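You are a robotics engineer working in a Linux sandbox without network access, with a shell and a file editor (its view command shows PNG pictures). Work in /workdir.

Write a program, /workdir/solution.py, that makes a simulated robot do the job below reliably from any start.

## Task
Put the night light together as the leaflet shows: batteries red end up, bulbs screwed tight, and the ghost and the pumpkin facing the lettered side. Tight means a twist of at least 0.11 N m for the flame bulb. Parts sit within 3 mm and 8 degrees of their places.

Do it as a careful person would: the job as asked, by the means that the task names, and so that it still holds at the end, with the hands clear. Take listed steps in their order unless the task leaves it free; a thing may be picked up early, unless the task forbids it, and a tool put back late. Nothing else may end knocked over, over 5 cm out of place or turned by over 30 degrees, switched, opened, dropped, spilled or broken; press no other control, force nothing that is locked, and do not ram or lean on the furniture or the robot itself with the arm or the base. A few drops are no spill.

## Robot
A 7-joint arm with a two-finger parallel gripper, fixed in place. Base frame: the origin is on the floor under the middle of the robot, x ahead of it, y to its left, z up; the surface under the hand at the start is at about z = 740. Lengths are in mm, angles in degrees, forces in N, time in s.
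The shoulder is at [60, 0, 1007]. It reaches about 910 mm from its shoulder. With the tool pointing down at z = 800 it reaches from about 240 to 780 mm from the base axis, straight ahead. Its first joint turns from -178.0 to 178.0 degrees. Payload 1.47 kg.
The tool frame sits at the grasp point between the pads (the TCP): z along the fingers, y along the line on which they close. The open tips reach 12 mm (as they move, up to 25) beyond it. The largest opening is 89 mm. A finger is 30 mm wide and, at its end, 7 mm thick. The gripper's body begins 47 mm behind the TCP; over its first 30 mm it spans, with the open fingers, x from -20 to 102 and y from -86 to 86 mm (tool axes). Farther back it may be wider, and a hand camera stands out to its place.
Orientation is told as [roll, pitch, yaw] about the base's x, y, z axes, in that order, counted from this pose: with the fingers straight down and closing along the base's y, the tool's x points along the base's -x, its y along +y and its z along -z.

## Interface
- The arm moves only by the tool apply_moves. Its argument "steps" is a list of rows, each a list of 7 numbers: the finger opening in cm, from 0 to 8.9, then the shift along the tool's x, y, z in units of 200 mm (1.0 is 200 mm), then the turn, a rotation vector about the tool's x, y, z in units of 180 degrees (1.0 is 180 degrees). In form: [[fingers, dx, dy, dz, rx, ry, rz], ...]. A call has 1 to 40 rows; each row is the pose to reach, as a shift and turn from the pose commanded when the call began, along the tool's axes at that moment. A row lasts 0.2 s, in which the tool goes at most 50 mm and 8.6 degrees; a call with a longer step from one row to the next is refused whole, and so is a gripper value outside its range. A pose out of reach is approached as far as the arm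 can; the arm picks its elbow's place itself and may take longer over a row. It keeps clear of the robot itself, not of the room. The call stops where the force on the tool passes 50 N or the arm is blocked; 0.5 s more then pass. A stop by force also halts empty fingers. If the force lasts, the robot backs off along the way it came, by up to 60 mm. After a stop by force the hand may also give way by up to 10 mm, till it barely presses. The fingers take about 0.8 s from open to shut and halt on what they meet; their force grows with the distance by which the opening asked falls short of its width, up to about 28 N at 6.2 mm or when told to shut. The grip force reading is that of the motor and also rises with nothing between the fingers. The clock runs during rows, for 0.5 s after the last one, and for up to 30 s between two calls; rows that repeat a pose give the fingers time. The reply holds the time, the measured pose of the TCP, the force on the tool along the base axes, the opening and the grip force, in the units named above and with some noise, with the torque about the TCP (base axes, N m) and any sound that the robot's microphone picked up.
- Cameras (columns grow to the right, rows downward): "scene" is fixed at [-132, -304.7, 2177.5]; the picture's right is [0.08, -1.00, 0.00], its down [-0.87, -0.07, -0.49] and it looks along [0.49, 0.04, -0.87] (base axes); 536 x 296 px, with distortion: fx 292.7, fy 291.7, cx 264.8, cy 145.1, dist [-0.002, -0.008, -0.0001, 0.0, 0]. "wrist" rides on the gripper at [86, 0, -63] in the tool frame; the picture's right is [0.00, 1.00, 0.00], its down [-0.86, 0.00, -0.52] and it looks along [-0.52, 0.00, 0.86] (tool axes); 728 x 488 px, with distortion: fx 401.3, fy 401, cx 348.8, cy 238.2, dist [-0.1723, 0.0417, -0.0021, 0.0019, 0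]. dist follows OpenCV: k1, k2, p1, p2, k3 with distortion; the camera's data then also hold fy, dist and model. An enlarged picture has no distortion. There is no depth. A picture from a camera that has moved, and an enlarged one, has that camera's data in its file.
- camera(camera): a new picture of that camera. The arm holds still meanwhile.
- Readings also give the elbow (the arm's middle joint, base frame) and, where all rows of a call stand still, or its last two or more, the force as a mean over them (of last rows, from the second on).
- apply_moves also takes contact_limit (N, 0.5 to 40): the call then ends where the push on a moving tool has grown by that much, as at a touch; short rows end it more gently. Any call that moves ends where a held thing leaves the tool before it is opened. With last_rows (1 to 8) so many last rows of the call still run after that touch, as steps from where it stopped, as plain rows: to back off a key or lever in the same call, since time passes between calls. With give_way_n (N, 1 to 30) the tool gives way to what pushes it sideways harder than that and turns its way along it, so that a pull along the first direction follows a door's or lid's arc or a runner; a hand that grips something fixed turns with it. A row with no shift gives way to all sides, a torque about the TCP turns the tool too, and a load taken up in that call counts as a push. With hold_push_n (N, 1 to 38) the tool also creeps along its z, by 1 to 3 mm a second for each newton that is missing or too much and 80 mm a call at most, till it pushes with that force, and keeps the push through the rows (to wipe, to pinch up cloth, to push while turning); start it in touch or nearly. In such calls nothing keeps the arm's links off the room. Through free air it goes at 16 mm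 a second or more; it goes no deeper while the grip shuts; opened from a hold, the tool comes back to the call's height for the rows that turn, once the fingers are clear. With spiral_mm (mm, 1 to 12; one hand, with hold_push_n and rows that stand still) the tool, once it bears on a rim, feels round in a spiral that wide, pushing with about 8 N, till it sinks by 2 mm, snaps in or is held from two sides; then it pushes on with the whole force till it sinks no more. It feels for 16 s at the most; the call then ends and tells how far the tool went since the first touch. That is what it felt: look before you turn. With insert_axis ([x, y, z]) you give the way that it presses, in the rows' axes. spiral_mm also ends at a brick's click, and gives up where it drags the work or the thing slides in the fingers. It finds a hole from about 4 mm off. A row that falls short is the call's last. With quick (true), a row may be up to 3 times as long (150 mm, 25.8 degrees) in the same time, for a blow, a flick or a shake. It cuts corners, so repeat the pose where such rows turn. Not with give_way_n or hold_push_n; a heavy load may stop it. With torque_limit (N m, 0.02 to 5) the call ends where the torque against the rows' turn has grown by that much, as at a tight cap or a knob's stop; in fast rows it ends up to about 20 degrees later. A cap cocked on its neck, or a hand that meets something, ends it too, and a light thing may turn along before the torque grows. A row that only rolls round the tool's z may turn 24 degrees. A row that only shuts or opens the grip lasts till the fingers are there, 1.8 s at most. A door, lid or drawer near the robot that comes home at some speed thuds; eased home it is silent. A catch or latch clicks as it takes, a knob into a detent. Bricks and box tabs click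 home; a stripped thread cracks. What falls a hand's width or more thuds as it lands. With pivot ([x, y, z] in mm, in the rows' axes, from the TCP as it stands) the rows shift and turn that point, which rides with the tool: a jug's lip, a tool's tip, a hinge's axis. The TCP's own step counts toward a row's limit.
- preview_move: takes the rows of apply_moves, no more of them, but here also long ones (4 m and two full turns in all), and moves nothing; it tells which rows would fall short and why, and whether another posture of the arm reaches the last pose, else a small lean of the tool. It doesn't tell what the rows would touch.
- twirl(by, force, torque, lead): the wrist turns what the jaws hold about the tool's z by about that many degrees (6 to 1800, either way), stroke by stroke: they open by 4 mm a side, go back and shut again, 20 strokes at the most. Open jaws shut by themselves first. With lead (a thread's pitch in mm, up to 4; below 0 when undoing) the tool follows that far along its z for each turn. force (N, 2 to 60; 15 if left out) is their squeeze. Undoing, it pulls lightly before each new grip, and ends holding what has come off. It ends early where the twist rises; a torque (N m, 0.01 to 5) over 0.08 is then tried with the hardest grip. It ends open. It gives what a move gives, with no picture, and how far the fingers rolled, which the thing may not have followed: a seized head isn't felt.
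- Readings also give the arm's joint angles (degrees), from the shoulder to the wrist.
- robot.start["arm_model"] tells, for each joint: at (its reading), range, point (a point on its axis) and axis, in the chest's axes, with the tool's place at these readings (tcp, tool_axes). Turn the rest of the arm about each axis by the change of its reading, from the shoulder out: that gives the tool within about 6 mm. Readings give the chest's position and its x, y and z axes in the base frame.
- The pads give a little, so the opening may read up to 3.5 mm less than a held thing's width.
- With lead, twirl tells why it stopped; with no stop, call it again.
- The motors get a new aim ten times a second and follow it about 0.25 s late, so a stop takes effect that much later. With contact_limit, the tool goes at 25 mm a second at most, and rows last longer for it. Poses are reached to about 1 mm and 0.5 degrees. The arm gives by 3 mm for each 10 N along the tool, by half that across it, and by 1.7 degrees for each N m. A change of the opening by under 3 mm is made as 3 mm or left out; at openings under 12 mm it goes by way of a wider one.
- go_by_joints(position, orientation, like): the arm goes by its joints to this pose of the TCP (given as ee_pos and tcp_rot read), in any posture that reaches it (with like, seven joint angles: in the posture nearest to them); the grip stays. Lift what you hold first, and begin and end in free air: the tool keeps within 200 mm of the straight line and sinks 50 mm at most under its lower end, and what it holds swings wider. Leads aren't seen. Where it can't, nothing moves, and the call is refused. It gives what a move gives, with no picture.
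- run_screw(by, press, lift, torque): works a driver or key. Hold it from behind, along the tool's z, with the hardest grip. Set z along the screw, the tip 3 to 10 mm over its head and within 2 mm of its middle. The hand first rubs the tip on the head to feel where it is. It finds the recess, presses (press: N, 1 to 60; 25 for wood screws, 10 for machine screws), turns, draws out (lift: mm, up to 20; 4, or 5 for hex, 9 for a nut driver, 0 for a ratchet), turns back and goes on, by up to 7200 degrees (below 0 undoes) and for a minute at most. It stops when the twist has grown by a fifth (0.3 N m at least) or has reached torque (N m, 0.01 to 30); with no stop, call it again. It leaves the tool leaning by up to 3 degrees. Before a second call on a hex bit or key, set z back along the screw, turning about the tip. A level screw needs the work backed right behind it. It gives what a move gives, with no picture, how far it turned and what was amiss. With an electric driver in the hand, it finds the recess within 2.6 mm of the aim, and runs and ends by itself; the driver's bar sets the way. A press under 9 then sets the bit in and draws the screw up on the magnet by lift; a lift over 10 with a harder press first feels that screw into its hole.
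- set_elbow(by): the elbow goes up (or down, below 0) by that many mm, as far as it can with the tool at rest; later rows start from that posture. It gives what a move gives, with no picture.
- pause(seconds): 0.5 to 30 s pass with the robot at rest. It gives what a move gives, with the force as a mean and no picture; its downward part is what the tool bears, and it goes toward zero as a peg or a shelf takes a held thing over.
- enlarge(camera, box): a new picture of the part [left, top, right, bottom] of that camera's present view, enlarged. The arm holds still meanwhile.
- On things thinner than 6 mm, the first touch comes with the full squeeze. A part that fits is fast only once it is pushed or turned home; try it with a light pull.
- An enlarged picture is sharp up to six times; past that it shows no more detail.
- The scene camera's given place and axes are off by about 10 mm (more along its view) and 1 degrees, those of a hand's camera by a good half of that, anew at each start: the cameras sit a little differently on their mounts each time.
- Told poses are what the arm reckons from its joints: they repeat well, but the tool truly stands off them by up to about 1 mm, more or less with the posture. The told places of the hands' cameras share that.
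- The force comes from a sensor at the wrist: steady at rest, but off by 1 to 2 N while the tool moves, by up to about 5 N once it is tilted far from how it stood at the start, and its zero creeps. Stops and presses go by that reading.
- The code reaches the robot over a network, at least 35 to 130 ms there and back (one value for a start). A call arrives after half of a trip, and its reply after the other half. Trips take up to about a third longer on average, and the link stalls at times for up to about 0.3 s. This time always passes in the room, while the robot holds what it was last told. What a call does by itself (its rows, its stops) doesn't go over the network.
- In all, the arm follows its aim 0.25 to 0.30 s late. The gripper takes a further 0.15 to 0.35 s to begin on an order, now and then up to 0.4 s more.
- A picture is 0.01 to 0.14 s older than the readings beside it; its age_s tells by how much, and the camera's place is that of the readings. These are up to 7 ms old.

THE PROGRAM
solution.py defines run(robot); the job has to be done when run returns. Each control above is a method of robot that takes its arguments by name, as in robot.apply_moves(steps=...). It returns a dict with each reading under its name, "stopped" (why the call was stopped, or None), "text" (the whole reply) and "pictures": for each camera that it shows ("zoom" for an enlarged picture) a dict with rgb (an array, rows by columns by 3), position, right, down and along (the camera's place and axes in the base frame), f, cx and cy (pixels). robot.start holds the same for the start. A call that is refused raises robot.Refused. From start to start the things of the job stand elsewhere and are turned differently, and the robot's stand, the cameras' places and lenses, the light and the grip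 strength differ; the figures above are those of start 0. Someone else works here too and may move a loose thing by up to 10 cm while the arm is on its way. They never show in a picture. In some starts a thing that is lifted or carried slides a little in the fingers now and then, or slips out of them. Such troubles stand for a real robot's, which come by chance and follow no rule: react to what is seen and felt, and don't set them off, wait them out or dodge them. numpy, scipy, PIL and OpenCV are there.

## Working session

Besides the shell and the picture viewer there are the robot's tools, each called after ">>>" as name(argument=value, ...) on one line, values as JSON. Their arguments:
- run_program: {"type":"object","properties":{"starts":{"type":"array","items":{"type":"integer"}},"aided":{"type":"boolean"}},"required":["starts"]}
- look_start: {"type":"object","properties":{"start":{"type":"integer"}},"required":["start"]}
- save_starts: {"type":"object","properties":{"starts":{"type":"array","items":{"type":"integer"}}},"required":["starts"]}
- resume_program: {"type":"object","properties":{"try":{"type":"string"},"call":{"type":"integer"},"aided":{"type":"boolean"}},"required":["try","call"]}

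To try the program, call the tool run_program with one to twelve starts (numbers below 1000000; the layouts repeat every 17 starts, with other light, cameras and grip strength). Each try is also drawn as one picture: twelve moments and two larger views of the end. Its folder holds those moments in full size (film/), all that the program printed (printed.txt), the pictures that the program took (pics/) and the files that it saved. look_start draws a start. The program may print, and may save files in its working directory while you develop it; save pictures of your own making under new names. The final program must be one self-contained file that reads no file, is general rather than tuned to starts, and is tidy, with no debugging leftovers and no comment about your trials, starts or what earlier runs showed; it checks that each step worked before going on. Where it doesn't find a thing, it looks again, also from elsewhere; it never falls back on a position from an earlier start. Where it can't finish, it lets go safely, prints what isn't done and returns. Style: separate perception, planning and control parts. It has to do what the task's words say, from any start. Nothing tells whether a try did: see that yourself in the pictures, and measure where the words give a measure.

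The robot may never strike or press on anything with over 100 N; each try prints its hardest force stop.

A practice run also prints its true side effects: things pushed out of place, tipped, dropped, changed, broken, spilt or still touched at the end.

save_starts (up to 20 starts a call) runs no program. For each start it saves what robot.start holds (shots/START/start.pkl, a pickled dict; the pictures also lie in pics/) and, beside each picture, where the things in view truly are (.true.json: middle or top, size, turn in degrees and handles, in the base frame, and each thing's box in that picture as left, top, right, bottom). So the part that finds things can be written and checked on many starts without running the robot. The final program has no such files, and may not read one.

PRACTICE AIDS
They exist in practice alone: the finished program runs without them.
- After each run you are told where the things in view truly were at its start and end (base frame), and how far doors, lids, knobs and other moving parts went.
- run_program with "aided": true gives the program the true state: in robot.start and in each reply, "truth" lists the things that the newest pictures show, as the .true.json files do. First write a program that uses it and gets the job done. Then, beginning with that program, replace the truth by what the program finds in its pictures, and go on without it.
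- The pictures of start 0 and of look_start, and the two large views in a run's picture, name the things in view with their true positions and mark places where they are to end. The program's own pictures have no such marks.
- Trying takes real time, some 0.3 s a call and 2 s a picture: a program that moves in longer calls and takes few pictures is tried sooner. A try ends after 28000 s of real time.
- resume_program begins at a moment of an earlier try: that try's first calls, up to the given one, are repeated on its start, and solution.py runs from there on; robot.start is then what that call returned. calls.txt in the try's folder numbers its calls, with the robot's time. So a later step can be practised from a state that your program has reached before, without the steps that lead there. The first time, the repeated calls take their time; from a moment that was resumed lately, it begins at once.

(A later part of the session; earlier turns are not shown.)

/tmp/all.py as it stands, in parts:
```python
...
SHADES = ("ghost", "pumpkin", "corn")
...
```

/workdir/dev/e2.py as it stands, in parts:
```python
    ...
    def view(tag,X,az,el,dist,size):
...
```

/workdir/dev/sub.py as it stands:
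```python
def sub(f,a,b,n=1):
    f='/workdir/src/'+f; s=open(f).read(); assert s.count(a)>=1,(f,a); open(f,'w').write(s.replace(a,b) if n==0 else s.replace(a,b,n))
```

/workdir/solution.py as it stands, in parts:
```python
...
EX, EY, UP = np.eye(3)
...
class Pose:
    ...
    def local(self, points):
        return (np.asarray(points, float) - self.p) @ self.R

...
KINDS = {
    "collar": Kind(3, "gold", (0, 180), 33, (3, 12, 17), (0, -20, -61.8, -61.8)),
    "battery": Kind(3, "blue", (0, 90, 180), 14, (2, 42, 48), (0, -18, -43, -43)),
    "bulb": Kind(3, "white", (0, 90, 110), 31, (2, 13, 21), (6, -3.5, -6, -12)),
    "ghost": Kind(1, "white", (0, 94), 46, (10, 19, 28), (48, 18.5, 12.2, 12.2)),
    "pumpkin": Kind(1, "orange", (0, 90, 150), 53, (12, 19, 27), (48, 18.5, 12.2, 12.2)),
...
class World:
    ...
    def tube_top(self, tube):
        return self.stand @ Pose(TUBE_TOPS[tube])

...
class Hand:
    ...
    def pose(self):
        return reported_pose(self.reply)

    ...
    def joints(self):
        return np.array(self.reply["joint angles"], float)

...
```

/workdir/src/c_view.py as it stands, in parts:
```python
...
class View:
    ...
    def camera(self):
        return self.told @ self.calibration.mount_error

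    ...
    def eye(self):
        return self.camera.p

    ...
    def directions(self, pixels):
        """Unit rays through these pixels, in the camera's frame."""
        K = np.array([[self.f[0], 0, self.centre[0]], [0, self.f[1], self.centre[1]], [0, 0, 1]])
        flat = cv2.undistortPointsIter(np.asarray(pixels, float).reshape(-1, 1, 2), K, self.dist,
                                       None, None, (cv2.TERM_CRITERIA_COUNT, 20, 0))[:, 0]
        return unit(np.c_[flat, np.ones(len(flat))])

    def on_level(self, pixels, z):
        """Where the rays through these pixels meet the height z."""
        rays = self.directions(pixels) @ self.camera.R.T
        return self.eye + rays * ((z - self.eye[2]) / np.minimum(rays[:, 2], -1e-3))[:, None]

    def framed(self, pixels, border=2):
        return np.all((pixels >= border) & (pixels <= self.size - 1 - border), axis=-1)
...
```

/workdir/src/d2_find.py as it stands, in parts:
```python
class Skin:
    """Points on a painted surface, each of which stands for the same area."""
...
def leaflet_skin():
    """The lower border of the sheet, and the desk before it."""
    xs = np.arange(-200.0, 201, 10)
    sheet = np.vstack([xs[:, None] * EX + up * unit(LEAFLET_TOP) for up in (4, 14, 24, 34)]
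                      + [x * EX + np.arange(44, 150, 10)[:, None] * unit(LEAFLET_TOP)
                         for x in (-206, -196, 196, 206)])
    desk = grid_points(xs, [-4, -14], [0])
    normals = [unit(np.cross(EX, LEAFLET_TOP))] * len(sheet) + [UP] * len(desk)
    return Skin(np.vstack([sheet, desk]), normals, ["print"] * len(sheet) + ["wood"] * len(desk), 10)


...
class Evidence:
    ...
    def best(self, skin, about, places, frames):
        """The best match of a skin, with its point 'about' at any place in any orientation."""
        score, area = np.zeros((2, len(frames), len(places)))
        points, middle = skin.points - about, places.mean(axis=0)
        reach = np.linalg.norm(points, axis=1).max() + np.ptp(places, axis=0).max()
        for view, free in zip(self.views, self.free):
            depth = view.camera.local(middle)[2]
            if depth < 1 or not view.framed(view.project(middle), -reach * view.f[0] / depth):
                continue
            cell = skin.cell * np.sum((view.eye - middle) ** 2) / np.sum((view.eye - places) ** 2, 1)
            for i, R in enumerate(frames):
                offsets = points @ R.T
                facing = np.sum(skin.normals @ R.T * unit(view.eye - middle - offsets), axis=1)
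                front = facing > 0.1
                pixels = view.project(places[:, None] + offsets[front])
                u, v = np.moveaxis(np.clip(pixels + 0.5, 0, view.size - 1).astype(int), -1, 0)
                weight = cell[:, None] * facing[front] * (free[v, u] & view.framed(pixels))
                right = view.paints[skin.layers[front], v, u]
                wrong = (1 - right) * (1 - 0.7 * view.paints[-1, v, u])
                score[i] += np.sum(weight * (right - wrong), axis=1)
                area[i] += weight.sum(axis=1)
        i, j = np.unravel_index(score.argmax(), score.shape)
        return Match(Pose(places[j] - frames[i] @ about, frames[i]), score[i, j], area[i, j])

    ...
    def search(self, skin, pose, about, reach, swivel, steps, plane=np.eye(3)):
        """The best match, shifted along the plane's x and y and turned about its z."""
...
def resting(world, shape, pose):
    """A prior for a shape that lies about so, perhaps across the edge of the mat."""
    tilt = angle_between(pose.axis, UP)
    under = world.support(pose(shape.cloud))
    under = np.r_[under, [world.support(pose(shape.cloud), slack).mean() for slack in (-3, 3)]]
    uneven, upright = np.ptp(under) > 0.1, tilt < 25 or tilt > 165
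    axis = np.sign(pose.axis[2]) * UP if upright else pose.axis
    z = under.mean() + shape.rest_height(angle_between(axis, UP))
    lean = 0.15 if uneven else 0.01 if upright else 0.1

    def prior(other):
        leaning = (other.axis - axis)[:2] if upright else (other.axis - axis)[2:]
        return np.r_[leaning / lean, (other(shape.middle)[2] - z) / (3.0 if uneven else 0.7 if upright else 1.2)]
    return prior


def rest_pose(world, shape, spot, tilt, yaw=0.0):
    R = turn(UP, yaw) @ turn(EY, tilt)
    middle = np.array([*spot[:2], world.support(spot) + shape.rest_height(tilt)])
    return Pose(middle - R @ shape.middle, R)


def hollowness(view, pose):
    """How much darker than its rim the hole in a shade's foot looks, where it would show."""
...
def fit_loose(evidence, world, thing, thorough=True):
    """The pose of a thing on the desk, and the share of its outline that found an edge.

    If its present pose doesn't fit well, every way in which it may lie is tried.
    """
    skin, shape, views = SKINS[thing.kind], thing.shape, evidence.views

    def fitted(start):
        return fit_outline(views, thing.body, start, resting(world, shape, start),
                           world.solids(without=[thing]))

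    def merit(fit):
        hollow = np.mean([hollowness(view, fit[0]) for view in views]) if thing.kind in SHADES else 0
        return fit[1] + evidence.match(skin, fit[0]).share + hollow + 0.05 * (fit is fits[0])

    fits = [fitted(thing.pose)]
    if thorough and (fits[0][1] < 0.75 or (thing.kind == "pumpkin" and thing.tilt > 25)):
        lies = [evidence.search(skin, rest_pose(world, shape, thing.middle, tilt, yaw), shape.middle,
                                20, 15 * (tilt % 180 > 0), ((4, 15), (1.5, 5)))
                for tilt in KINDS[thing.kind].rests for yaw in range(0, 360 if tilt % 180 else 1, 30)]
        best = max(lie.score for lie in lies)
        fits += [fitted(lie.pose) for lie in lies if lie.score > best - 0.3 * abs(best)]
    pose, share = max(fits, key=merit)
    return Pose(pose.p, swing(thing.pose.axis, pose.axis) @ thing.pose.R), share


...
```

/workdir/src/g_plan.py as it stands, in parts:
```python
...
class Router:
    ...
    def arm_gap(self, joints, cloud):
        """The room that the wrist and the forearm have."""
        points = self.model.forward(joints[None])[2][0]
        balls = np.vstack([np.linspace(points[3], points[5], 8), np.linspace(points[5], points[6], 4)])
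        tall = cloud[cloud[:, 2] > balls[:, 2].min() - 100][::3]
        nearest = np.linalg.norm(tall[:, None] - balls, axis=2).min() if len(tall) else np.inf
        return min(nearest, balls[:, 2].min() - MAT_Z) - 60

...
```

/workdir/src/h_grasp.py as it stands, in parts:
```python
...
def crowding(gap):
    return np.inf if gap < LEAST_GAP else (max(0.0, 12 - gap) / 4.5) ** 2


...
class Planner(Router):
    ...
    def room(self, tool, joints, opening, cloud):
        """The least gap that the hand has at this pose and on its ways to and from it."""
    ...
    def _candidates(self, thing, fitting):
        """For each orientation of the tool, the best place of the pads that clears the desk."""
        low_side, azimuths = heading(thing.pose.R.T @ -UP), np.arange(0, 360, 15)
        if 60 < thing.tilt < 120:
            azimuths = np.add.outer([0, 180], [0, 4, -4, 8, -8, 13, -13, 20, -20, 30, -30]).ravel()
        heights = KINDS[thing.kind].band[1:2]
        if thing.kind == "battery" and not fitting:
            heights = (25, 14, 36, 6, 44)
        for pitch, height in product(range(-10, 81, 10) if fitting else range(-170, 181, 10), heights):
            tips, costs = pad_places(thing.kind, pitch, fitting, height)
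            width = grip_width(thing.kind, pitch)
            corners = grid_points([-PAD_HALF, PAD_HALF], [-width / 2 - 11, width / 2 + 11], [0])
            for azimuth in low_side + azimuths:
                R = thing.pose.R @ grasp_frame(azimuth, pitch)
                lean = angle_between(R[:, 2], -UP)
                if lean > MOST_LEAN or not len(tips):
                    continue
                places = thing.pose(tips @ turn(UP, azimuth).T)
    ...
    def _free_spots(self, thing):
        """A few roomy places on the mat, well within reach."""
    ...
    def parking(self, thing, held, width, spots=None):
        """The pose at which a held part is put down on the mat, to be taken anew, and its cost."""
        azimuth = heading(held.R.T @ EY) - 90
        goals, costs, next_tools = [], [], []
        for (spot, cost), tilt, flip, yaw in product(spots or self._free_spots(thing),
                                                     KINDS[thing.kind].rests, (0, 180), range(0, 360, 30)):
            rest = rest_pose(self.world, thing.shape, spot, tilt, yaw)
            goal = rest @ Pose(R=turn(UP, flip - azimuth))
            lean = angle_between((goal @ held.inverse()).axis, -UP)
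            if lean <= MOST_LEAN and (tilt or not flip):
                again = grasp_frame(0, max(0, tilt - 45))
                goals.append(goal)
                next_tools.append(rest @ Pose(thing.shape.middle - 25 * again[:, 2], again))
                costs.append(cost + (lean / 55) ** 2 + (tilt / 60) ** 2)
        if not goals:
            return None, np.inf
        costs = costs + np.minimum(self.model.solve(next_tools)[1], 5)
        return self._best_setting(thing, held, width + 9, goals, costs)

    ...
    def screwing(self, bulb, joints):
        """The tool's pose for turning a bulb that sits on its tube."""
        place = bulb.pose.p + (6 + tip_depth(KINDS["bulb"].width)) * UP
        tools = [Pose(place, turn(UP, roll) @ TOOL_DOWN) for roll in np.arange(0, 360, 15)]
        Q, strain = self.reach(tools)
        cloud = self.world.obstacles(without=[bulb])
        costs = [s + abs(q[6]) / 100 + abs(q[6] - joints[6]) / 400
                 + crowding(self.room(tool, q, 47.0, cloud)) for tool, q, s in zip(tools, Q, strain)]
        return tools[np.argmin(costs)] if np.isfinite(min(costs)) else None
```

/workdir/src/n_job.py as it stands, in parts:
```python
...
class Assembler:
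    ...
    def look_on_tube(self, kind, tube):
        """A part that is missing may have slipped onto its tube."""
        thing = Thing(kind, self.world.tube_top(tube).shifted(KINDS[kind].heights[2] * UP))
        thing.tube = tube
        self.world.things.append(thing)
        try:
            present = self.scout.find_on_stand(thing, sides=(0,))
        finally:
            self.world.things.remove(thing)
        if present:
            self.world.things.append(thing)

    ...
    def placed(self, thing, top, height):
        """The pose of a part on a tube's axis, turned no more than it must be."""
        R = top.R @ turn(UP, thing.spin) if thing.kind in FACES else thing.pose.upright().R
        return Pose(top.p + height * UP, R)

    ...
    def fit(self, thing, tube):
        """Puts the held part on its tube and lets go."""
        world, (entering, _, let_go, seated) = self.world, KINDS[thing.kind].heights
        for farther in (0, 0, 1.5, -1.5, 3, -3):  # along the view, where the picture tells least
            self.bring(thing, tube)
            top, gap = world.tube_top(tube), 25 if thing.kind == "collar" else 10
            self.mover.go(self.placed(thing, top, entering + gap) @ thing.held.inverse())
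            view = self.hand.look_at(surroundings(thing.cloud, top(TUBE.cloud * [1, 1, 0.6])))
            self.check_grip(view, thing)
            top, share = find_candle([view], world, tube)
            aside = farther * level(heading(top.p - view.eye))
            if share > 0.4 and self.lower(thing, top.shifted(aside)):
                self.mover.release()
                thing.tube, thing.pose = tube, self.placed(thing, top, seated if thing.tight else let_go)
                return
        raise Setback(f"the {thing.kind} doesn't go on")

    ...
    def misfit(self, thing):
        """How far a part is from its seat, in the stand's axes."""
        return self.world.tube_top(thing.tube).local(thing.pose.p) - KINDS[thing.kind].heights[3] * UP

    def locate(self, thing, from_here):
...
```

```bash
cd /workdir; grep -n "on_level" -r dev/*.py | head -5; python3 - <<'E'
exec(open('/workdir/dev/sub.py').read())
sub('d2_find.py','''    return Skin(np.vstack([sheet, desk]), normals, ["print"] * len(sheet) + ["wood"] * len(desk), 10)
''','''    paints = ["print"] * len(sheet) + ["wood"] * len(desk)
    return Skin(np.vstack([sheet, desk]), normals, paints, 10)
''')
sub('d2_find.py','''            cell = skin.cell * np.sum((view.eye - middle) ** 2) / np.sum((view.eye - places) ** 2, 1)
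''','''            cell = (skin.cell * np.sum((view.eye - middle) ** 2)
                    / np.sum((view.eye - places) ** 2, axis=1))
''')
sub('d2_find.py','''    lean = 0.15 if uneven else 0.01 if upright else 0.1
''','''    lean, rise = (0.15, 3.0) if uneven else (0.01, 0.7) if upright else (0.1, 1.2)
''')
sub('d2_find.py','''(other(shape.middle)[2] - z) / (3.0 if uneven else 0.7 if upright else 1.2)]''','''(other(shape.middle)[2] - z) / rise]''')
sub('d2_find.py','''        hollow = np.mean([hollowness(view, fit[0]) for view in views]) if thing.kind in SHADES else 0
''','''        hollow = (thing.kind in SHADES) * np.mean([hollowness(view, fit[0]) for view in views])
''')
sub('d2_find.py','''        lies = [evidence.search(skin, rest_pose(world, shape, thing.middle, tilt, yaw), shape.middle,
                                20, 15 * (tilt % 180 > 0), ((4, 15), (1.5, 5)))
                for tilt in KINDS[thing.kind].rests for yaw in range(0, 360 if tilt % 180 else 1, 30)]
''','''        lies = [evidence.search(skin, rest_pose(world, shape, thing.middle, tilt, yaw),
                                shape.middle, 20, 15 * (tilt % 180 > 0), ((4, 15), (1.5, 5)))
                for tilt in KINDS[thing.kind].rests
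                for yaw in range(0, 360 if tilt % 180 else 1, 30)]
''')
sub('g_plan.py','''        balls = np.vstack([np.linspace(points[3], points[5], 8), np.linspace(points[5], points[6], 4)])
''','''        balls = np.vstack([np.linspace(points[3], points[5], 8),
                           np.linspace(points[5], points[6], 4)])
''')
sub('h_grasp.py','''        for pitch, height in product(range(-10, 81, 10) if fitting else range(-170, 181, 10), heights):
''','''        pitches = range(-10, 81, 10) if fitting else range(-170, 181, 10)
        for pitch, height in product(pitches, heights):
''')
sub('h_grasp.py','''        for (spot, cost), tilt, flip, yaw in product(spots or self._free_spots(thing),
                                                     KINDS[thing.kind].rests, (0, 180), range(0, 360, 30)):
''','''        spots, rests = spots or self._free_spots(thing), KINDS[thing.kind].rests
        for (spot, cost), tilt, flip, yaw in product(spots, rests, (0, 180), range(0, 360, 30)):
''')
sub('h_grasp.py','''        costs = [s + abs(q[6]) / 100 + abs(q[6] - joints[6]) / 400
                 + crowding(self.room(tool, q, 47.0, cloud)) for tool, q, s in zip(tools, Q, strain)]
''','''        costs = (strain + np.abs(Q[:, 6]) / 100 + np.abs(Q[:, 6] - joints[6]) / 400
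                 + [crowding(self.room(tool, q, 47.0, cloud)) for tool, q in zip(tools, Q)])
''')
sub('n_job.py','''                thing.tube, thing.pose = tube, self.placed(thing, top, seated if thing.tight else let_go)
''','''                thing.tube = tube
                thing.pose = self.placed(thing, top, seated if thing.tight else let_go)
''')
sub('n_job.py','''        return self.world.tube_top(thing.tube).local(thing.pose.p) - KINDS[thing.kind].heights[3] * UP
''','''        top = self.world.tube_top(thing.tube)
        return top.local(thing.pose.p) - KINDS[thing.kind].heights[3] * UP
''')
sub('c_view.py','''    def on_level(self, pixels, z):
        """Where the rays through these pixels meet the height z."""
        rays = self.directions(pixels) @ self.camera.R.T
        return self.eye + rays * ((z - self.eye[2]) / np.minimum(rays[:, 2], -1e-3))[:, None]

''','')
E
awk 'length>100 {print FILENAME":"FNR": "$0}' src/*.py; dev/mk.sh dev/trace.py; ls -la solution.py
```

```text
-rw-r--r-- 1 agent agent 119138 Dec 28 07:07 solution.py
```

>>> run_program(starts=[300,301,302,303,304,305,306,307,308,309,310,311], aided=true)

```text
start 300: the program ran to its end; ended at 1041 s after 368 calls; force stops 0; side effects: none; picture: runs/025_start300/film.png
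truly, at the start (base frame, mm): candle stand middle [448.0, 352.0, 809.0], turned -53.0 degrees; drip collar middle [380.0, 250.0, 755.0], turned -124.0 degrees; battery middle [544.0, 433.0, 747.0], turned 137.0 degrees; drip collar middle [168.0, 441.0, 755.0], turned 38.0 degrees; battery middle [106.0, 460.0, 771.0], turned 100.0 degrees; drip collar middle [304.0, 634.0, 754.0], turned -120.0 degrees; battery middle [142.0, 610.0, 765.0], turned 138.0 degrees; ghost shade middle [785.0, 54.0, 776.0], turned 53.0 degrees; pumpkin shade middle [496.0, 100.0, 774.0], turned 75.0 degrees; candy corn shade middle [641.0, 1.0, 777.0], turned -134.0 degrees; flame bulb middle [473.0, 194.0, 761.0], turned -6.0 degrees; flame bulb middle [810.0, 169.0, 755.0], turned 16.0 degrees; flame bulb middle [725.0, -95.0, 755.0], turned 180.0 degrees; lamp board middle [431.0, 275.0, 751.0], turned -45.0 degrees
truly, at the end (base frame, mm): candle stand middle [448.0, 352.0, 809.0], turned -53.0 degrees; drip collar middle [401.0, 417.0, 795.0], turned -118.0 degrees; drip collar middle [496.0, 289.0, 795.0], turned 14.0 degrees; drip collar middle [448.0, 352.0, 820.0], turned -143.0 degrees; ghost shade middle [400.0, 416.0, 890.0], turned -53.0 degrees; pumpkin shade middle [448.0, 352.0, 913.0], turned -53.0 degrees; candy corn shade middle [497.0, 288.0, 891.0], turned -98.0 degrees; flame bulb middle [496.0, 288.0, 866.0], turned -48.0 degrees; flame bulb middle [448.0, 352.0, 891.0], turned -165.0 degrees; flame bulb middle [400.0, 416.0, 866.0], turned 127.0 degrees; lamp board middle [431.0, 275.0, 751.0], turned -45.0 degrees; night light leaflet middle [614.0, 547.0, 873.0], turned -53.0 degrees
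The night light is put together.

start 301: the program ran to its end; ended at 1025 s after 366 calls; force stops 0; side effects: none; picture: runs/025_start301/film.png
truly, at the start (base frame, mm): candle stand middle [529.0, 404.0, 809.0], turned 128.0 degrees; drip collar middle [360.0, 323.0, 755.0], turned 153.0 degrees; battery middle [242.0, 388.0, 771.0], turned -7.0 degrees; drip collar middle [227.0, 524.0, 755.0], turned -51.0 degrees; battery middle [194.0, 665.0, 765.0], turned 152.0 degrees; drip collar middle [127.0, 494.0, 755.0], turned -66.0 degrees; battery middle [102.0, 589.0, 765.0], turned -33.0 degrees; ghost shade middle [801.0, 151.0, 776.0], turned 118.0 degrees; pumpkin shade middle [517.0, 138.0, 774.0], turned 101.0 degrees; candy corn shade middle [687.0, 179.0, 777.0], turned 133.0 degrees; flame bulb middle [672.0, 292.0, 761.0], turned -43.0 degrees; flame bulb middle [742.0, 224.0, 761.0], turned -63.0 degrees; flame bulb middle [886.0, 119.0, 761.0], turned 38.0 degrees; lamp board middle [474.0, 310.0, 751.0], turned -44.0 degrees
truly, at the end (base frame, mm): candle stand middle [529.0, 405.0, 809.0], turned 128.0 degrees; drip collar middle [579.0, 342.0, 795.0], turned 116.0 degrees; drip collar middle [481.0, 469.0, 795.0], turned -72.0 degrees; drip collar middle [530.0, 405.0, 820.0], turned -118.0 degrees; ghost shade middle [578.0, 342.0, 890.0], turned 129.0 degrees; pumpkin shade middle [529.0, 404.0, 913.0], turned 128.0 degrees; candy corn shade middle [481.0, 468.0, 891.0], turned 172.0 degrees; flame bulb middle [578.0, 341.0, 866.0], turned -75.0 degrees; flame bulb middle [480.0, 468.0, 866.0], turned -22.0 degrees; flame bulb middle [529.0, 405.0, 891.0], turned -59.0 degrees; lamp board middle [475.0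, 310.0, 751.0], turned -44.0 degrees; night light leaflet middle [710.0, 507.0, 873.0], turned -42.0 degrees
The night light is put together.

start 302: the program ran to its end; ended at 1077 s after 420 calls; force stops 0; side effects: none; picture: runs/025_start302/film.png
truly, at the start (base frame, mm): candle stand middle [505.0, 320.0, 809.0], turned 152.0 degrees; drip collar middle [341.0, 303.0, 755.0], turned -19.0 degrees; battery middle [329.0, 425.0, 771.0], turned 31.0 degrees; battery middle [356.0, 512.0, 771.0], turned 81.0 degrees; ghost shade middle [789.0, 163.0, 773.0], turned -103.0 degrees; pumpkin shade middle [588.0, 59.0, 774.0], turned 16.0 degrees; candy corn shade middle [833.0, 82.0, 777.0], turned 74.0 degrees; flame bulb middle [528.0, 1.0, 761.0], turned -119.0 degrees; flame bulb middle [744.0, -2.0, 761.0], turned 1.0 degrees; flame bulb middle [725.0, -88.0, 761.0], turned -49.0 degrees; lamp board middle [463.0, 232.0, 751.0], turned -45.0 degrees; night light leaflet middle [670.0, 504.0, 873.0], turned -40.0 degrees
truly, at the end (base frame, mm): candle stand middle [506.0, 319.0, 809.0], turned 152.0 degrees; drip collar middle [505.0, 320.0, 820.0], turned -11.0 degrees; drip collar middle [577.0, 282.0, 795.0], turned -16.0 degrees; drip collar middle [435.0, 357.0, 795.0], turned -18.0 degrees; ghost shade middle [576.0, 281.0, 890.0], turned 152.0 degrees; pumpkin shade middle [505.0, 319.0, 913.0], turned 152.0 degrees; candy corn shade middle [435.0, 357.0, 891.0], turned 124.0 degrees; flame bulb middle [576.0, 282.0, 866.0], turned -72.0 degrees; flame bulb middle [506.0, 319.0, 891.0], turned 123.0 degrees; flame bulb middle [435.0, 357.0, 866.0], turned 142.0 degrees; lamp board middle [463.0, 232.0,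 751.0], turned -45.0 degrees; night light leaflet middle [670.0, 504.0, 873.0], turned -40.0 degrees
truly, parts that move: brown carton left bottom flap turns from 90 (shut) to 0 (open) degrees: 0 at the start, 0 to 0 on the way, 0 at the end
collar, middle tube: the collar slipped out of the fingers
battery, left tube: the battery slipped out of the fingers
The night light is put together.

start 303: the program ran to its end; ended at 1207 s after 458 calls; force stops 0; side effects: none; picture: runs/025_start303/film.png
truly, at the start (base frame, mm): candle stand middle [624.0, 278.0, 809.0], turned 118.0 degrees; drip collar middle [410.0, 381.0, 755.0], turned 177.0 degrees; battery middle [391.0, 253.0, 771.0], turned 46.0 degrees; drip collar middle [332.0, 421.0, 755.0], turned -43.0 degrees; drip collar middle [166.0, 418.0, 755.0], turned 104.0 degrees; battery middle [502.0, 531.0, 747.0], turned 135.0 degrees; ghost shade middle [881.0, 118.0, 776.0], turned -139.0 degrees; pumpkin shade middle [514.0, 127.0, 774.0], turned 26.0 degrees; candy corn shade middle [713.0, 58.0, 777.0], turned -180.0 degrees; flame bulb middle [633.0, 95.0, 761.0], turned 79.0 degrees; flame bulb middle [753.0, -117.0, 761.0], turned 11.0 degrees; flame bulb middle [663.0, 3.0, 761.0], turned -55.0 degrees; lamp board middle [542.0, 229.0, 751.0], turned -43.0 degrees
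truly, at the end (base frame, mm): candle stand middle [625.0, 279.0, 809.0], turned 118.0 degrees; drip collar middle [626.0, 279.0, 820.0], turned 145.0 degrees; drip collar middle [663.0, 208.0, 795.0], turned -82.0 degrees; drip collar middle [589.0, 350.0, 795.0], turned 64.0 degrees; ghost shade middle [662.0, 208.0, 890.0], turned 117.0 degrees; pumpkin shade middle [625.0, 278.0, 913.0], turned 118.0 degrees; candy corn shade middle [589.0, 350.0, 891.0], turned -130.0 degrees; flame bulb middle [588.0, 350.0, 866.0], turned 148.0 degrees; flame bulb middle [625.0, 279.0, 891.0], turned -133.0 degrees; flame bulb middle [662.0, 208.0, 866.0], turned -87.0 degrees; lamp board middle [542.0, 229.0, 751.0], turned -43.0 degrees
battery, right tube: the battery slipped out of the fingers
The night light is put together.

start 304: the program ran to its end; ended at 1041 s after 385 calls; force stops 0; side effects: none; picture: runs/025_start304/film.png
truly, at the start (base frame, mm): candle stand middle [459.0, -210.0, 809.0], turned -90.0 degrees; drip collar middle [328.0, -242.0, 755.0], turned 99.0 degrees; battery middle [594.0, -125.0, 747.0], turned -92.0 degrees; drip collar middle [350.0, 98.0, 755.0], turned 2.0 degrees; battery middle [513.0, 190.0, 771.0], turned -6.0 degrees; drip collar middle [297.0, 183.0, 755.0], turned -23.0 degrees; battery middle [546.0, 138.0, 771.0], turned -19.0 degrees; ghost shade middle [396.0, -635.0, 776.0], turned 165.0 degrees; pumpkin shade middle [292.0, -351.0, 774.0], turned -63.0 degrees; candy corn shade middle [278.0, -588.0, 777.0], turned -49.0 degrees; flame bulb middle [491.0, -442.0, 761.0], turned -31.0 degrees; flame bulb middle [603.0, -555.0, 753.0], turned 69.0 degrees; flame bulb middle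 [344.0, -539.0, 761.0], turned 76.0 degrees; lamp board middle [399.0, -210.0, 751.0], turned -90.0 degrees; night light leaflet middle [737.0, -229.0, 873.0], turned -101.0 degrees
truly, at the end (base frame, mm): candle stand middle [459.0, -210.0, 809.0], turned -90.0 degrees; drip collar middle [459.0, -130.0, 795.0], turned 160.0 degrees; drip collar middle [460.0, -289.0, 795.0], turned -57.0 degrees; drip collar middle [459.0, -210.0, 820.0], turned -83.0 degrees; ghost shade middle [458.0, -129.0, 890.0], turned -87.0 degrees; pumpkin shade middle [460.0, -210.0, 913.0], turned -92.0 degrees; candy corn shade middle [459.0, -290.0, 891.0], turned -3.0 degrees; flame bulb middle [459.0, -290.0, 866.0], turned -113.0 degrees; flame bulb middle [459.0, -210.0, 891.0], turned 66.0 degrees; flame bulb middle [459.0, -130.0, 866.0], turned 27.0 degrees; lamp board middle [399.0, -210.0, 751.0], turned -90.0 degrees; night light leaflet middle [737.0, -229.0, 873.0], turned -101.0 degrees
The night light is put together.

start 305: the program ran to its end; ended at 1083 s after 414 calls; force stops 0; side effects: none; picture: runs/025_start305/film.png
truly, at the start (base frame, mm): candle stand middle [367.0, 424.0, 809.0], turned -45.0 degrees; drip collar middle [189.0, 419.0, 755.0], turned 22.0 degrees; battery middle [361.0, 569.0, 771.0], turned -169.0 degrees; drip collar middle [66.0, 475.0, 755.0], turned 158.0 degrees; battery middle [175.0, 692.0, 771.0], turned -32.0 degrees; drip collar middle [154.0, 786.0, 754.0], turned 137.0 degrees; battery middle [168.0, 600.0, 771.0], turned -68.0 degrees; ghost shade middle [590.0, 233.0, 776.0], turned 74.0 degrees; pumpkin shade middle [271.0, 320.0, 774.0], turned 0.0 degrees; candy corn shade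 middle [540.0, 103.0, 777.0], turned -169.0 degrees; flame bulb middle [534.0, 272.0, 761.0], turned 152.0 degrees; flame bulb middle [671.0, 48.0, 755.0], turned 43.0 degrees; flame bulb middle [726.0, 261.0, 753.0], turned 1.0 degrees; lamp board middle [325.0, 381.0, 751.0], turned -45.0 degrees; night light leaflet middle [499.0, 614.0, 873.0], turned -43.0 degrees
truly, at the end (base frame, mm): candle stand middle [367.0, 423.0, 809.0], turned -45.0 degrees; drip collar middle [311.0, 479.0, 795.0], turned 52.0 degrees; drip collar middle [424.0, 367.0, 795.0], turned 113.0 degrees; drip collar middle [368.0, 423.0, 820.0], turned -1.0 degrees; ghost shade middle [311.0, 479.0, 890.0], turned -47.0 degrees; pumpkin shade middle [368.0, 423.0, 914.0], turned -43.0 degrees; candy corn shade middle [424.0, 367.0, 891.0], turned -125.0 degrees; flame bulb middle [311.0, 479.0, 866.0], turned 150.0 degrees; flame bulb middle [424.0, 366.0, 866.0], turned -25.0 degrees; flame bulb middle [367.0, 423.0, 891.0], turned -28.0 degrees; lamp board middle [325.0, 381.0, 751.0], turned -45.0 degrees; night light leaflet middle [499.0, 614.0, 873.0], turned -43.0 degrees
truly, parts that move: brown carton left bottom flap turns from 90 (shut) to 0 (open) degrees: 0 at the start, 0 to 0 on the way, 0 at the end; brown carton back bottom flap turns from 90 (shut) to 0 (open) degrees: 0 at the start, 0 to 0 on the way, 0 at the end; brown carton right bottom flap turns from 90 (shut) to 0 (open) degrees: -0 at the start, -0 to -0 on the way, -0 at the end; brown carton back wall turns from 90 (shut) to 0 (open) degrees: 178 at the start, 178 to 178 on the way, 178 at the end; brown carton front bottom flap turns from 90 (shut) to 0 (open) degrees: 0 at the start, 0 to 0 on the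 way, 0 at the end
The night light is put together.

start 306: the program ran to its end; ended at 876 s after 328 calls; force stops 0; side effects: none; picture: runs/025_start306/film.png
truly, at the start (base frame, mm): candle stand middle [561.0, 163.0, 809.0], turned -132.0 degrees; drip collar middle [448.0, 263.0, 755.0], turned -138.0 degrees; battery middle [527.0, 275.0, 771.0], turned 43.0 degrees; drip collar middle [177.0, 385.0, 755.0], turned 27.0 degrees; drip collar middle [298.0, 429.0, 755.0], turned 135.0 degrees; ghost shade middle [675.0, -131.0, 776.0], turned 50.0 degrees; pumpkin shade middle [584.0, 327.0, 774.0], turned 124.0 degrees; candy corn shade middle [837.0, 4.0, 777.0], turned -122.0 degrees; flame bulb middle [562.0, 34.0, 761.0], turned -66.0 degrees; flame bulb middle [853.0, 148.0, 753.0], turned 35.0 degrees; flame bulb middle [761.0, -118.0, 761.0], turned -177.0 degrees; lamp board middle [501.0, 204.0, 751.0], turned -45.0 degrees
truly, at the end (base frame, mm): candle stand middle [560.0, 163.0, 809.0], turned -132.0 degrees; drip collar middle [561.0, 163.0, 820.0], turned -151.0 degrees; drip collar middle [614.0, 223.0, 795.0], turned -17.0 degrees; drip collar middle [506.0, 103.0, 795.0], turned 93.0 degrees; ghost shade middle [614.0, 222.0, 890.0], turned -132.0 degrees; pumpkin shade middle [560.0, 163.0, 913.0], turned -130.0 degrees; candy corn shade middle [506.0, 104.0, 891.0], turned -119.0 degrees; flame bulb middle [614.0, 222.0, 866.0], turned 142.0 degrees; flame bulb middle [560.0, 163.0, 891.0], turned 58.0 degrees; flame bulb middle [507.0, 104.0, 866.0], turned -44.0 degrees; lamp board middle [501.0, 204.0, 751.0], turned -45.0 degrees; night light leaflet middle [698.0, 478.0, 873.0], turned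 -42.0 degrees
The night light is put together.

start 307: the program ran to its end; ended at 1174 s after 452 calls; force stops 0; side effects: none; picture: runs/025_start307/film.png
truly, at the start (base frame, mm): candle stand middle [564.0, 317.0, 809.0], turned -28.0 degrees; drip collar middle [412.0, 265.0, 755.0], turned -167.0 degrees; drip collar middle [373.0, 589.0, 755.0], turned -29.0 degrees; drip collar middle [222.0, 527.0, 755.0], turned -107.0 degrees; ghost shade middle [911.0, -88.0, 770.0], turned -112.0 degrees; pumpkin shade middle [535.0, 101.0, 774.0], turned 64.0 degrees; candy corn shade middle [611.0, -28.0, 777.0], turned -135.0 degrees; flame bulb middle [689.0, 98.0, 761.0], turned -5.0 degrees; flame bulb middle [679.0, -44.0, 761.0], turned 66.0 degrees; flame bulb middle [820.0, 134.0, 761.0], turned -79.0 degrees; lamp board middle [515.0, 236.0, 751.0], turned -46.0 degrees
truly, at the end (base frame, mm): candle stand middle [563.0, 316.0, 809.0], turned -28.0 degrees; drip collar middle [634.0, 279.0, 795.0], turned 176.0 degrees; drip collar middle [563.0, 316.0, 820.0], turned -57.0 degrees; drip collar middle [492.0, 353.0, 795.0], turned -120.0 degrees; ghost shade middle [493.0, 354.0, 890.0], turned -28.0 degrees; pumpkin shade middle [563.0, 315.0, 913.0], turned -28.0 degrees; candy corn shade middle [634.0, 278.0, 891.0], turned -101.0 degrees; flame bulb middle [634.0, 279.0, 866.0], turned -139.0 degrees; flame bulb middle [492.0, 353.0, 866.0], turned 121.0 degrees; flame bulb middle [563.0, 316.0, 891.0], turned 109.0 degrees; lamp board middle [515.0, 236.0, 751.0], turned -46.0 degrees; night light leaflet middle [709.0, 478.0, 873.0], turned -45.0 degrees
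ghost, left tube: the ghost slipped out of the fingers
ghost, left tube: the ghost is turned by 96 degrees
The night light is put together.

start 308: the program ran to its end; ended at 983 s after 374 calls; force stops 0; side effects: none; picture: runs/025_start308/film.png
truly, at the start (base frame, mm): candle stand middle [359.0, 189.0, 809.0], turned -60.0 degrees; drip collar middle [361.0, 368.0, 755.0], turned 55.0 degrees; battery middle [235.0, 335.0, 771.0], turned 48.0 degrees; drip collar middle [149.0, 407.0, 755.0], turned 28.0 degrees; drip collar middle [262.0, 662.0, 755.0], turned 127.0 degrees; battery middle [300.0, 482.0, 771.0], turned 88.0 degrees; ghost shade middle [740.0, 175.0, 776.0], turned -133.0 degrees; pumpkin shade middle [535.0, 331.0, 774.0], turned -50.0 degrees; candy corn shade middle [714.0, -37.0, 777.0], turned 151.0 degrees; flame bulb middle [640.0, 252.0, 761.0], turned -173.0 degrees; flame bulb middle [740.0, 62.0, 761.0], turned -117.0 degrees; flame bulb middle [672.0, 103.0, 761.0], turned -63.0 degrees; lamp board middle [431.0, 275.0, 751.0], turned -45.0 degrees
truly, at the end (base frame, mm): candle stand middle [358.0, 188.0, 809.0], turned -61.0 degrees; drip collar middle [358.0, 188.0, 820.0], turned 40.0 degrees; drip collar middle [319.0, 257.0, 795.0], turned -19.0 degrees; drip collar middle [397.0, 118.0, 795.0], turned 103.0 degrees; ghost shade middle [320.0, 257.0, 890.0], turned -61.0 degrees; pumpkin shade middle [358.0, 189.0, 913.0], turned -58.0 degrees; candy corn shade middle [398.0, 118.0, 891.0], turned -179.0 degrees; flame bulb middle [397.0, 118.0, 866.0], turned -53.0 degrees; flame bulb middle [358.0, 188.0, 891.0], turned 71.0 degrees; flame bulb middle [319.0, 258.0, 866.0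], turned 118.0 degrees; lamp board middle [431.0, 275.0, 751.0], turned -45.0 degrees
The night light is put together.

start 309: the program ran to its end; ended at 986 s after 362 calls; force stops 0; side effects: none; picture: runs/025_start309/film.png
truly, at the start (base frame, mm): candle stand middle [515.0, -144.0, 809.0], turned -88.0 degrees; drip collar middle [353.0, -144.0, 755.0], turned 29.0 degrees; battery middle [353.0, -276.0, 771.0], turned 176.0 degrees; drip collar middle [300.0, 75.0, 755.0], turned 167.0 degrees; battery middle [559.0, 54.0, 771.0], turned 4.0 degrees; drip collar middle [539.0, 167.0, 755.0], turned -57.0 degrees; battery middle [444.0, 134.0, 771.0], turned 28.0 degrees; ghost shade middle [284.0, -691.0, 770.0], turned 31.0 degrees; pumpkin shade middle [421.0, -409.0, 774.0], turned 80.0 degrees; candy corn shade middle [517.0, -583.0, 777.0], turned -110.0 degrees; flame bulb middle [301.0, -307.0, 761.0], turned -142.0 degrees; flame bulb middle [544.0, -481.0, 761.0], turned -71.0 degrees; flame bulb middle [435.0, -518.0, 761.0], turned -85.0 degrees; lamp board middle [402.0, -205.0, 751.0], turned -90.0 degrees; night light leaflet middle [695.0, -135.0, 873.0], turned -94.0 degrees
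truly, at the end (base frame, mm): candle stand middle [515.0, -144.0, 809.0], turned -88.0 degrees; drip collar middle [518.0, -224.0, 795.0], turned -6.0 degrees; drip collar middle [516.0, -144.0, 820.0], turned 169.0 degrees; drip collar middle [513.0, -65.0, 795.0], turned -61.0 degrees; ghost shade middle [513.0, -65.0, 890.0], turned -89.0 degrees; pumpkin shade middle [516.0, -145.0, 913.0], turned -89.0 degrees; candy corn shade middle [518.0, -225.0, 891.0], turned -78.0 degrees; flame bulb middle [513.0, -64.0, 866.0], turned 54.0 degrees; flame bulb middle [516.0, -144.0, 891.0], turned 67.0 degrees; flame bulb middle [518.0, -224.0, 866.0], turned -114.0 degrees; night light leaflet middle [695.0, -135.0, 873.0], turned -94.0 degrees; lamp board middle [402.0, -205.0, 751.0], turned -90.0 degrees
The night light is put together.

start 310: the program ran to its end; ended at 930 s after 363 calls; force stops 0; side effects: none; picture: runs/025_start310/film.png
truly, at the start (base frame, mm): candle stand middle [538.0, -147.0, 809.0], turned 100.0 degrees; drip collar middle [375.0, -124.0, 755.0], turned -178.0 degrees; battery middle [622.0, 30.0, 765.0], turned -152.0 degrees; drip collar middle [332.0, 129.0, 755.0], turned 80.0 degrees; battery middle [645.0, 177.0, 747.0], turned -90.0 degrees; drip collar middle [415.0, 263.0, 755.0], turned 159.0 degrees; battery middle [336.0, 255.0, 771.0], turned -103.0 degrees; ghost shade middle [413.0, -423.0, 776.0], turned 126.0 degrees; pumpkin shade middle [363.0, -208.0, 774.0], turned 92.0 degrees; candy corn shade middle [592.0, -435.0, 777.0], turned 158.0 degrees; flame bulb middle [455.0, -330.0, 761.0], turned 37.0 degrees; flame bulb middle [631.0, -508.0, 755.0], turned -153.0 degrees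; flame bulb middle [586.0, -577.0, 761.0], turned -158.0 degrees
truly, at the end (base frame, mm): candle stand middle [538.0, -146.0, 809.0], turned 100.0 degrees; drip collar middle [524.0, -68.0, 795.0], turned 177.0 degrees; drip collar middle [537.0, -146.0, 820.0], turned 44.0 degrees; drip collar middle [551.0, -225.0, 795.0], turned 78.0 degrees; ghost shade middle [550.0, -225.0, 890.0], turned 100.0 degrees; pumpkin shade middle [537.0, -147.0, 913.0], turned 99.0 degrees; candy corn shade middle [525.0, -68.0, 891.0], turned -163.0 degrees; flame bulb middle [551.0, -225.0, 866.0], turned -80.0 degrees; flame bulb middle [538.0, -146.0, 891.0], turned 74.0 degrees; flame bulb middle [524.0, -68.0, 866.0], turned 36.0 degrees; lamp board middle [449.0, -160.0, 751.0], turned -90.0 degrees; night light leaflet middle [756.0, -232.0, 873.0], turned -89.0 degrees
The night light is put together.

start 311: the program ran to its end; ended at 1091 s after 427 calls; force stops 0; side effects: none; picture: runs/025_start311/film.png
truly, at the start (base frame, mm): candle stand middle [509.0, -110.0, 809.0], turned -90.0 degrees; drip collar middle [388.0, 98.0, 755.0], turned 58.0 degrees; battery middle [575.0, 91.0, 771.0], turned -115.0 degrees; drip collar middle [593.0, 269.0, 755.0], turned 125.0 degrees; battery middle [457.0, 157.0, 771.0], turned 137.0 degrees; drip collar middle [355.0, 275.0, 755.0], turned 165.0 degrees; battery middle [389.0, 345.0, 765.0], turned -80.0 degrees; ghost shade middle [433.0, -369.0, 776.0], turned 59.0 degrees; pumpkin shade middle [414.0, -164.0, 774.0], turned -30.0 degrees; candy corn shade middle [554.0, -427.0, 777.0], turned -54.0 degrees; flame bulb middle [486.0, -278.0, 761.0], turned 7.0 degrees; flame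 bulb middle [436.0, -570.0, 755.0], turned 146.0 degrees; flame bulb middle [634.0, -529.0, 755.0], turned 108.0 degrees; lamp board middle [449.0, -110.0, 751.0], turned -90.0 degrees
truly, at the end (base frame, mm): candle stand middle [508.0, -109.0, 809.0], turned -90.0 degrees; drip collar middle [508.0, -109.0, 820.0], turned 13.0 degrees; drip collar middle [508.0, -190.0, 795.0], turned 58.0 degrees; drip collar middle [508.0, -30.0, 795.0], turned 118.0 degrees; ghost shade middle [508.0, -29.0, 890.0], turned -90.0 degrees; pumpkin shade middle [508.0, -109.0, 914.0], turned -92.0 degrees; candy corn shade middle [508.0, -190.0, 891.0], turned -38.0 degrees; flame bulb middle [508.0, -109.0, 891.0], turned -50.0 degrees; flame bulb middle [508.0, -189.0, 866.0], turned -94.0 degrees; flame bulb middle [507.0, -29.0, 866.0], turned 48.0 degrees; lamp board middle [449.0, -110.0, 751.0], turned -90.0 degrees; night light leaflet middle [778.0, -76.0, 873.0], turned -90.0 degrees
collar, left tube: the collar slipped out of the fingers
bulb, middle tube: the fingers missed the bulb
bulb, middle tube: the bulb wasn't where it had been seen
The night light is put together.
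```

```bash
cd /workdir; for r in runs/025_*; do echo $r $(grep -c "lower False" $r/dev.log) $(grep -c PARK $r/dev.log) $(tail -1 $r/dev.log); done; grep -B6 "lower False" runs/025_*/dev.log | grep -E "GRASP|lower False" | cut -c1-200 | head -30; grep -A25 "PRINT bulb, middle tube: the fingers missed" runs/025_start311/dev.log | cut -c1-220; grep -B12 "PRINT bulb, middle tube: the fingers missed" runs/025_start311/dev.log | cut -c1-220
```

```text
runs/025_start300 0 2 368 1040s END real 1992
runs/025_start301 0 2 366 1025s END real 2013
runs/025_start302 3 1 420 1077s END real 1994
runs/025_start303 3 4 458 1207s END real 2338
runs/025_start304 0 3 385 1041s END real 1976
runs/025_start305 4 1 414 1083s END real 2095
runs/025_start306 1 0 328 876s END real 1860
runs/025_start307 0 4 452 1174s END real 2086
runs/025_start308 3 0 374 983s END real 1944
runs/025_start309 0 2 362 986s END real 1893
runs/025_start310 3 1 363 930s END real 1838
runs/025_start311 3 2 427 1091s END real 2067
runs/025_start302/dev.log: 240   565s  lower False [-0.   0.1 20.8] [-1.7 -0.4 -1.4] [ 78.4  30.9  -6.  114.1 -72.7  84.7 -35.5]
runs/025_start302/dev.log: 252   582s  lower False [ 0.2 -0.5 20.9] [-2.1 -0.6 -1. ] [ 78.2  31.3  -5.8 113.4 -72.3  85.1 -35.6]
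runs/025_start302/dev.log: 264   599s  lower False [ 0.3  0.  20.8] [-1.7 -0.7 -1.1] [ 77.9  31.   -5.6 114.1 -73.   84.9 -35.5]
runs/025_start303/dev.log: 319   856s  lower False [ 0.3  0.1 21.1] [ 0.5  0.4 -0.7] [ -1.2  17.8  25.  117.6  79.   21.   72.7]
runs/025_start303/dev.log: 331   870s  lower False [ 0.8  0.1 20.9] [ 0.2  0.6 -0.6] [ -0.9  17.8  24.9 117.6  80.9  21.   70.7]
runs/025_start303/dev.log: 343   886s  lower False [-0.2  0.  22.2] [ 1.   0.5 -0.5] [ -4.8  28.1  19.6 101.4  53.7  51.9  69.4]
runs/025_start305/dev.log:  99   206s  lower False [ 0.2 -0.6 15.1] [-0.2 -0.8 -0.5] [ 84.   42.8 -28.4  71.5  -9.7  98.9 -45.4]
runs/025_start305/dev.log: 282   737s  lower False [ 0.6 -0.9 20.4] [ 1.6 -1.4 -0.2] [  45.     5.4   27.6  147.8 -125.7   64.   -24. ]
runs/025_start305/dev.log: 294   752s  lower False [-0.1 -0.5 21.1] [ 1.9 -1.4 -0.2] [  44.5    6.6   28.8  148.1 -126.4   67.1  -23. ]
runs/025_start305/dev.log: 306   768s  lower False [ 0.1  0.6 20.6] [ 1.7 -1.4 -0.2] [  43.7    7.3   29.4  147.7 -126.6   67.5  -23.4]
runs/025_start306/dev.log: 165   325s  lower False [ 0.4  0.4 20.6] [ 0.   0.2 -0.1] [ 50.8  24.3 -21.  105.3 -31.9  47.3 -84.4]
runs/025_start308/dev.log: 176   349s  lower False [ 0.2  0.3 21.2] [-0.2 -0.3 -0.3] [ 61.5   9.8   7.5 124.6 -36.3  82.5 -33.9]
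runs/025_start308/dev.log: 188   364s  lower False [-0.1 -0.6 20.9] [ 0.  -0.1 -0.2] [ 58.9  14.9   6.9 116.8 -30.   88.4 -26.6]
runs/025_start308/dev.log: 200   378s  lower False [-0.5 -0.4 21.2] [-0.2  0.  -0.3] [ 59.    9.8  10.2 124.7 -36.6  82.8 -32.8]
runs/025_start310/dev.log: 187   380s  lower False [ 0.4 -0.3 21.5] [ 0.5 -0.4 -0.4] [-43.5  49.7  -2.8  68.8  45.2 105.4  42.9]
runs/025_start310/dev.log: 199   395s  lower False [ 0.3 -0.2 20.7] [ 0.3 -0.2 -0.5] [-43.8  49.2  -2.5  70.   45.5 104.7  42.7]
runs/025_start310/dev.log: 211   410s  lower False [-0.1 -0.  20.9] [ 0.2 -0.3 -0.6] [-43.8  49.5  -2.2  69.5  45.  105.   43. ]
runs/025_start311/dev.log: 297   768s  lower False [ 0.3 -0.4 21.3] [ 1.1  0.3 -0.6] [-15.8  38.8  23.2  78.4 -33.5 110.7 -21.1]
runs/025_start311/dev.log: 309   781s  lower False [ 0.1 -0.5 20.8] [ 0.8  0.5 -0.7] [-15.2  38.6  21.9  78.5 -32.5 110.2 -22.1]
runs/025_start311/dev.log: 321   794s  lower False [ 0.2 -0.4 20.9] [ 0.2  0.2 -0.6] [-13.9  38.3  20.4  78.8 -32.3 109.9 -21.9]
 247   655s PRINT bulb, middle tube: the fingers missed the bulb
 247   655s STEP bulb 1 real 1332 cpu 48
 247   655s GRASP bulb 1 ('bulb', 'PARK', 'cost 2.7 skew 0 lean 0 pitch -90', array([ 484.9, -281.7,  762.3]))
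 251   668s  relocate bulb False 0.05 [0. 0. 0.] err [97.9 17.3  3.3] tilt 90/110
 255   675s  find_stand 2 0.87 (array([ 507.2, -110.5,  746.4]), np.float64(-89.9))
 255   675s  parts 2 [('bulb', [190.0, -62.0], 109)] missing []
 255   675s PRINT bulb, middle tube: the bulb wasn't where it had been seen
 255   675s STEP bulb 1 real 1356 cpu 53
 255   675s GRASP bulb 1 ('bulb', 'PARK', 'cost 2.7 skew 0 lean 9 pitch -100', array([ 386.1, -300. ,  759.3]))
 258   685s  relocate bulb True 0.92 [0.9 0.3 0.3] err [-0.1 -0.8  0.3] tilt 110/110
 262   694s  grip 30.4 24.4 [ 0.2 -0.9 -0.3] [-23.2  16.1 -18.1 130.   -3.4  41.2 -43.7]
 266   704s  in_hand True 0.97 [0.2 1.1 0.4] 0.1
 269   708s   stop apply_moves stopped in row 11: the force on the tool changed by as much as was asked; the commanded po [0.2, 0.0, 0.8] 
 272   715s GRASP bulb 1 ('bulb', 'fit', 'cost 3.0 skew 0 lean 40 pitch 50', array([ 337.7, -469. ,  761.8]))
 276   728s  untwist [  7.8  42.9 -66.   97.5  -1.3  67.5  97.3] [-29.5   0.1 -10.4 102.1 -37.   93.1 113.1]
 279   734s  relocate bulb True 1.0 [-1.6  1.6  0.3] err [-1.7 -0.7  0.4] tilt 90/90
 283   743s  grip 30.9 27.9 [ 0.6 -0.5  0.5] [-35.5  37.6 -13.3 102.8 -37.3  56.9 128.6]
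 288   757s  in_hand True 0.81 [ 0.7 -0.4 -1.6] 2.4
 288   757s  stand True 0.84 [-0.1  0.  -0. ]
 290   758s  in_hand True 0.81 [-1.  -0.1  1. ] 0.4
 290   758s  candle 0.9 [-0.4 -0.5 -0.1]
 293   760s   stop apply_moves stopped in row 12: the force on the tool changed by as much as was asked; the commanded po [0.8, 0.0, -0.1] 
 295   764s   stop apply_moves stopped in row 4: the force on the tool changed by as much as was asked; the commanded pos [0.9, 0.2, 0.0] 
 297   768s  lower False [ 0.3 -0.4 21.3] [ 1.1  0.3 -0.6] [-15.8  38.8  23.2  78.4 -33.5 110.7 -21.1]
 300   771s  in_hand True 0.85 [ 0.5 -0.1 -0.6] 0.4
 300   771s  stand True 0.86 [ 0.  -0.2  0.1]
 221   521s  candle 0.86 [-0.4  2.6 -1.3]
 224   526s  lower True [ 0.8 -0.7 -6.5] [ 1.2 -3.3  0.9] [-32.5  44.5 -16.2  82.7  47.1 105.3  31.2]
 229   535s  candle 0.95 [-0.8  0.9  0.3]
 229   535s  on_tube bulb True 0.98 [-0.1  0.2 -6.2] err [-0.1 -1.8  1.1] tilt 0/0
 233   607s  twirl False 1050.0 [ 0.4  1.2 -3.9]
 234   607s   stop twirl the twist at the wrist rose to the torque asked for [0.7, -0.1, 0.3] 
 234   630s  twirl True 20.0 [ 0.   0.1 -0.2]
 237   632s  candle 0.93 [0.3 0.1 0.3]
 237   632s  on_tube bulb True 0.97 [ -0.1   0.2 -12.1] err [ 0.1 -1.7  1.5] tilt 0/0
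 237   632s STEP bulb 1 real 1308 cpu 47
 237   632s GRASP bulb 1 ('bulb', 'fit', 'cost 4.6 skew 0 lean 40 pitch 50', array([ 484.9, -278.8,  761.5]))
 241   644s  relocate bulb True 0.99 [-0.  -2.8  0.9] err [-1.1 -0.7  0.3] tilt 90/90
 247   655s PRINT bulb, middle tube: the fingers missed the bulb
```

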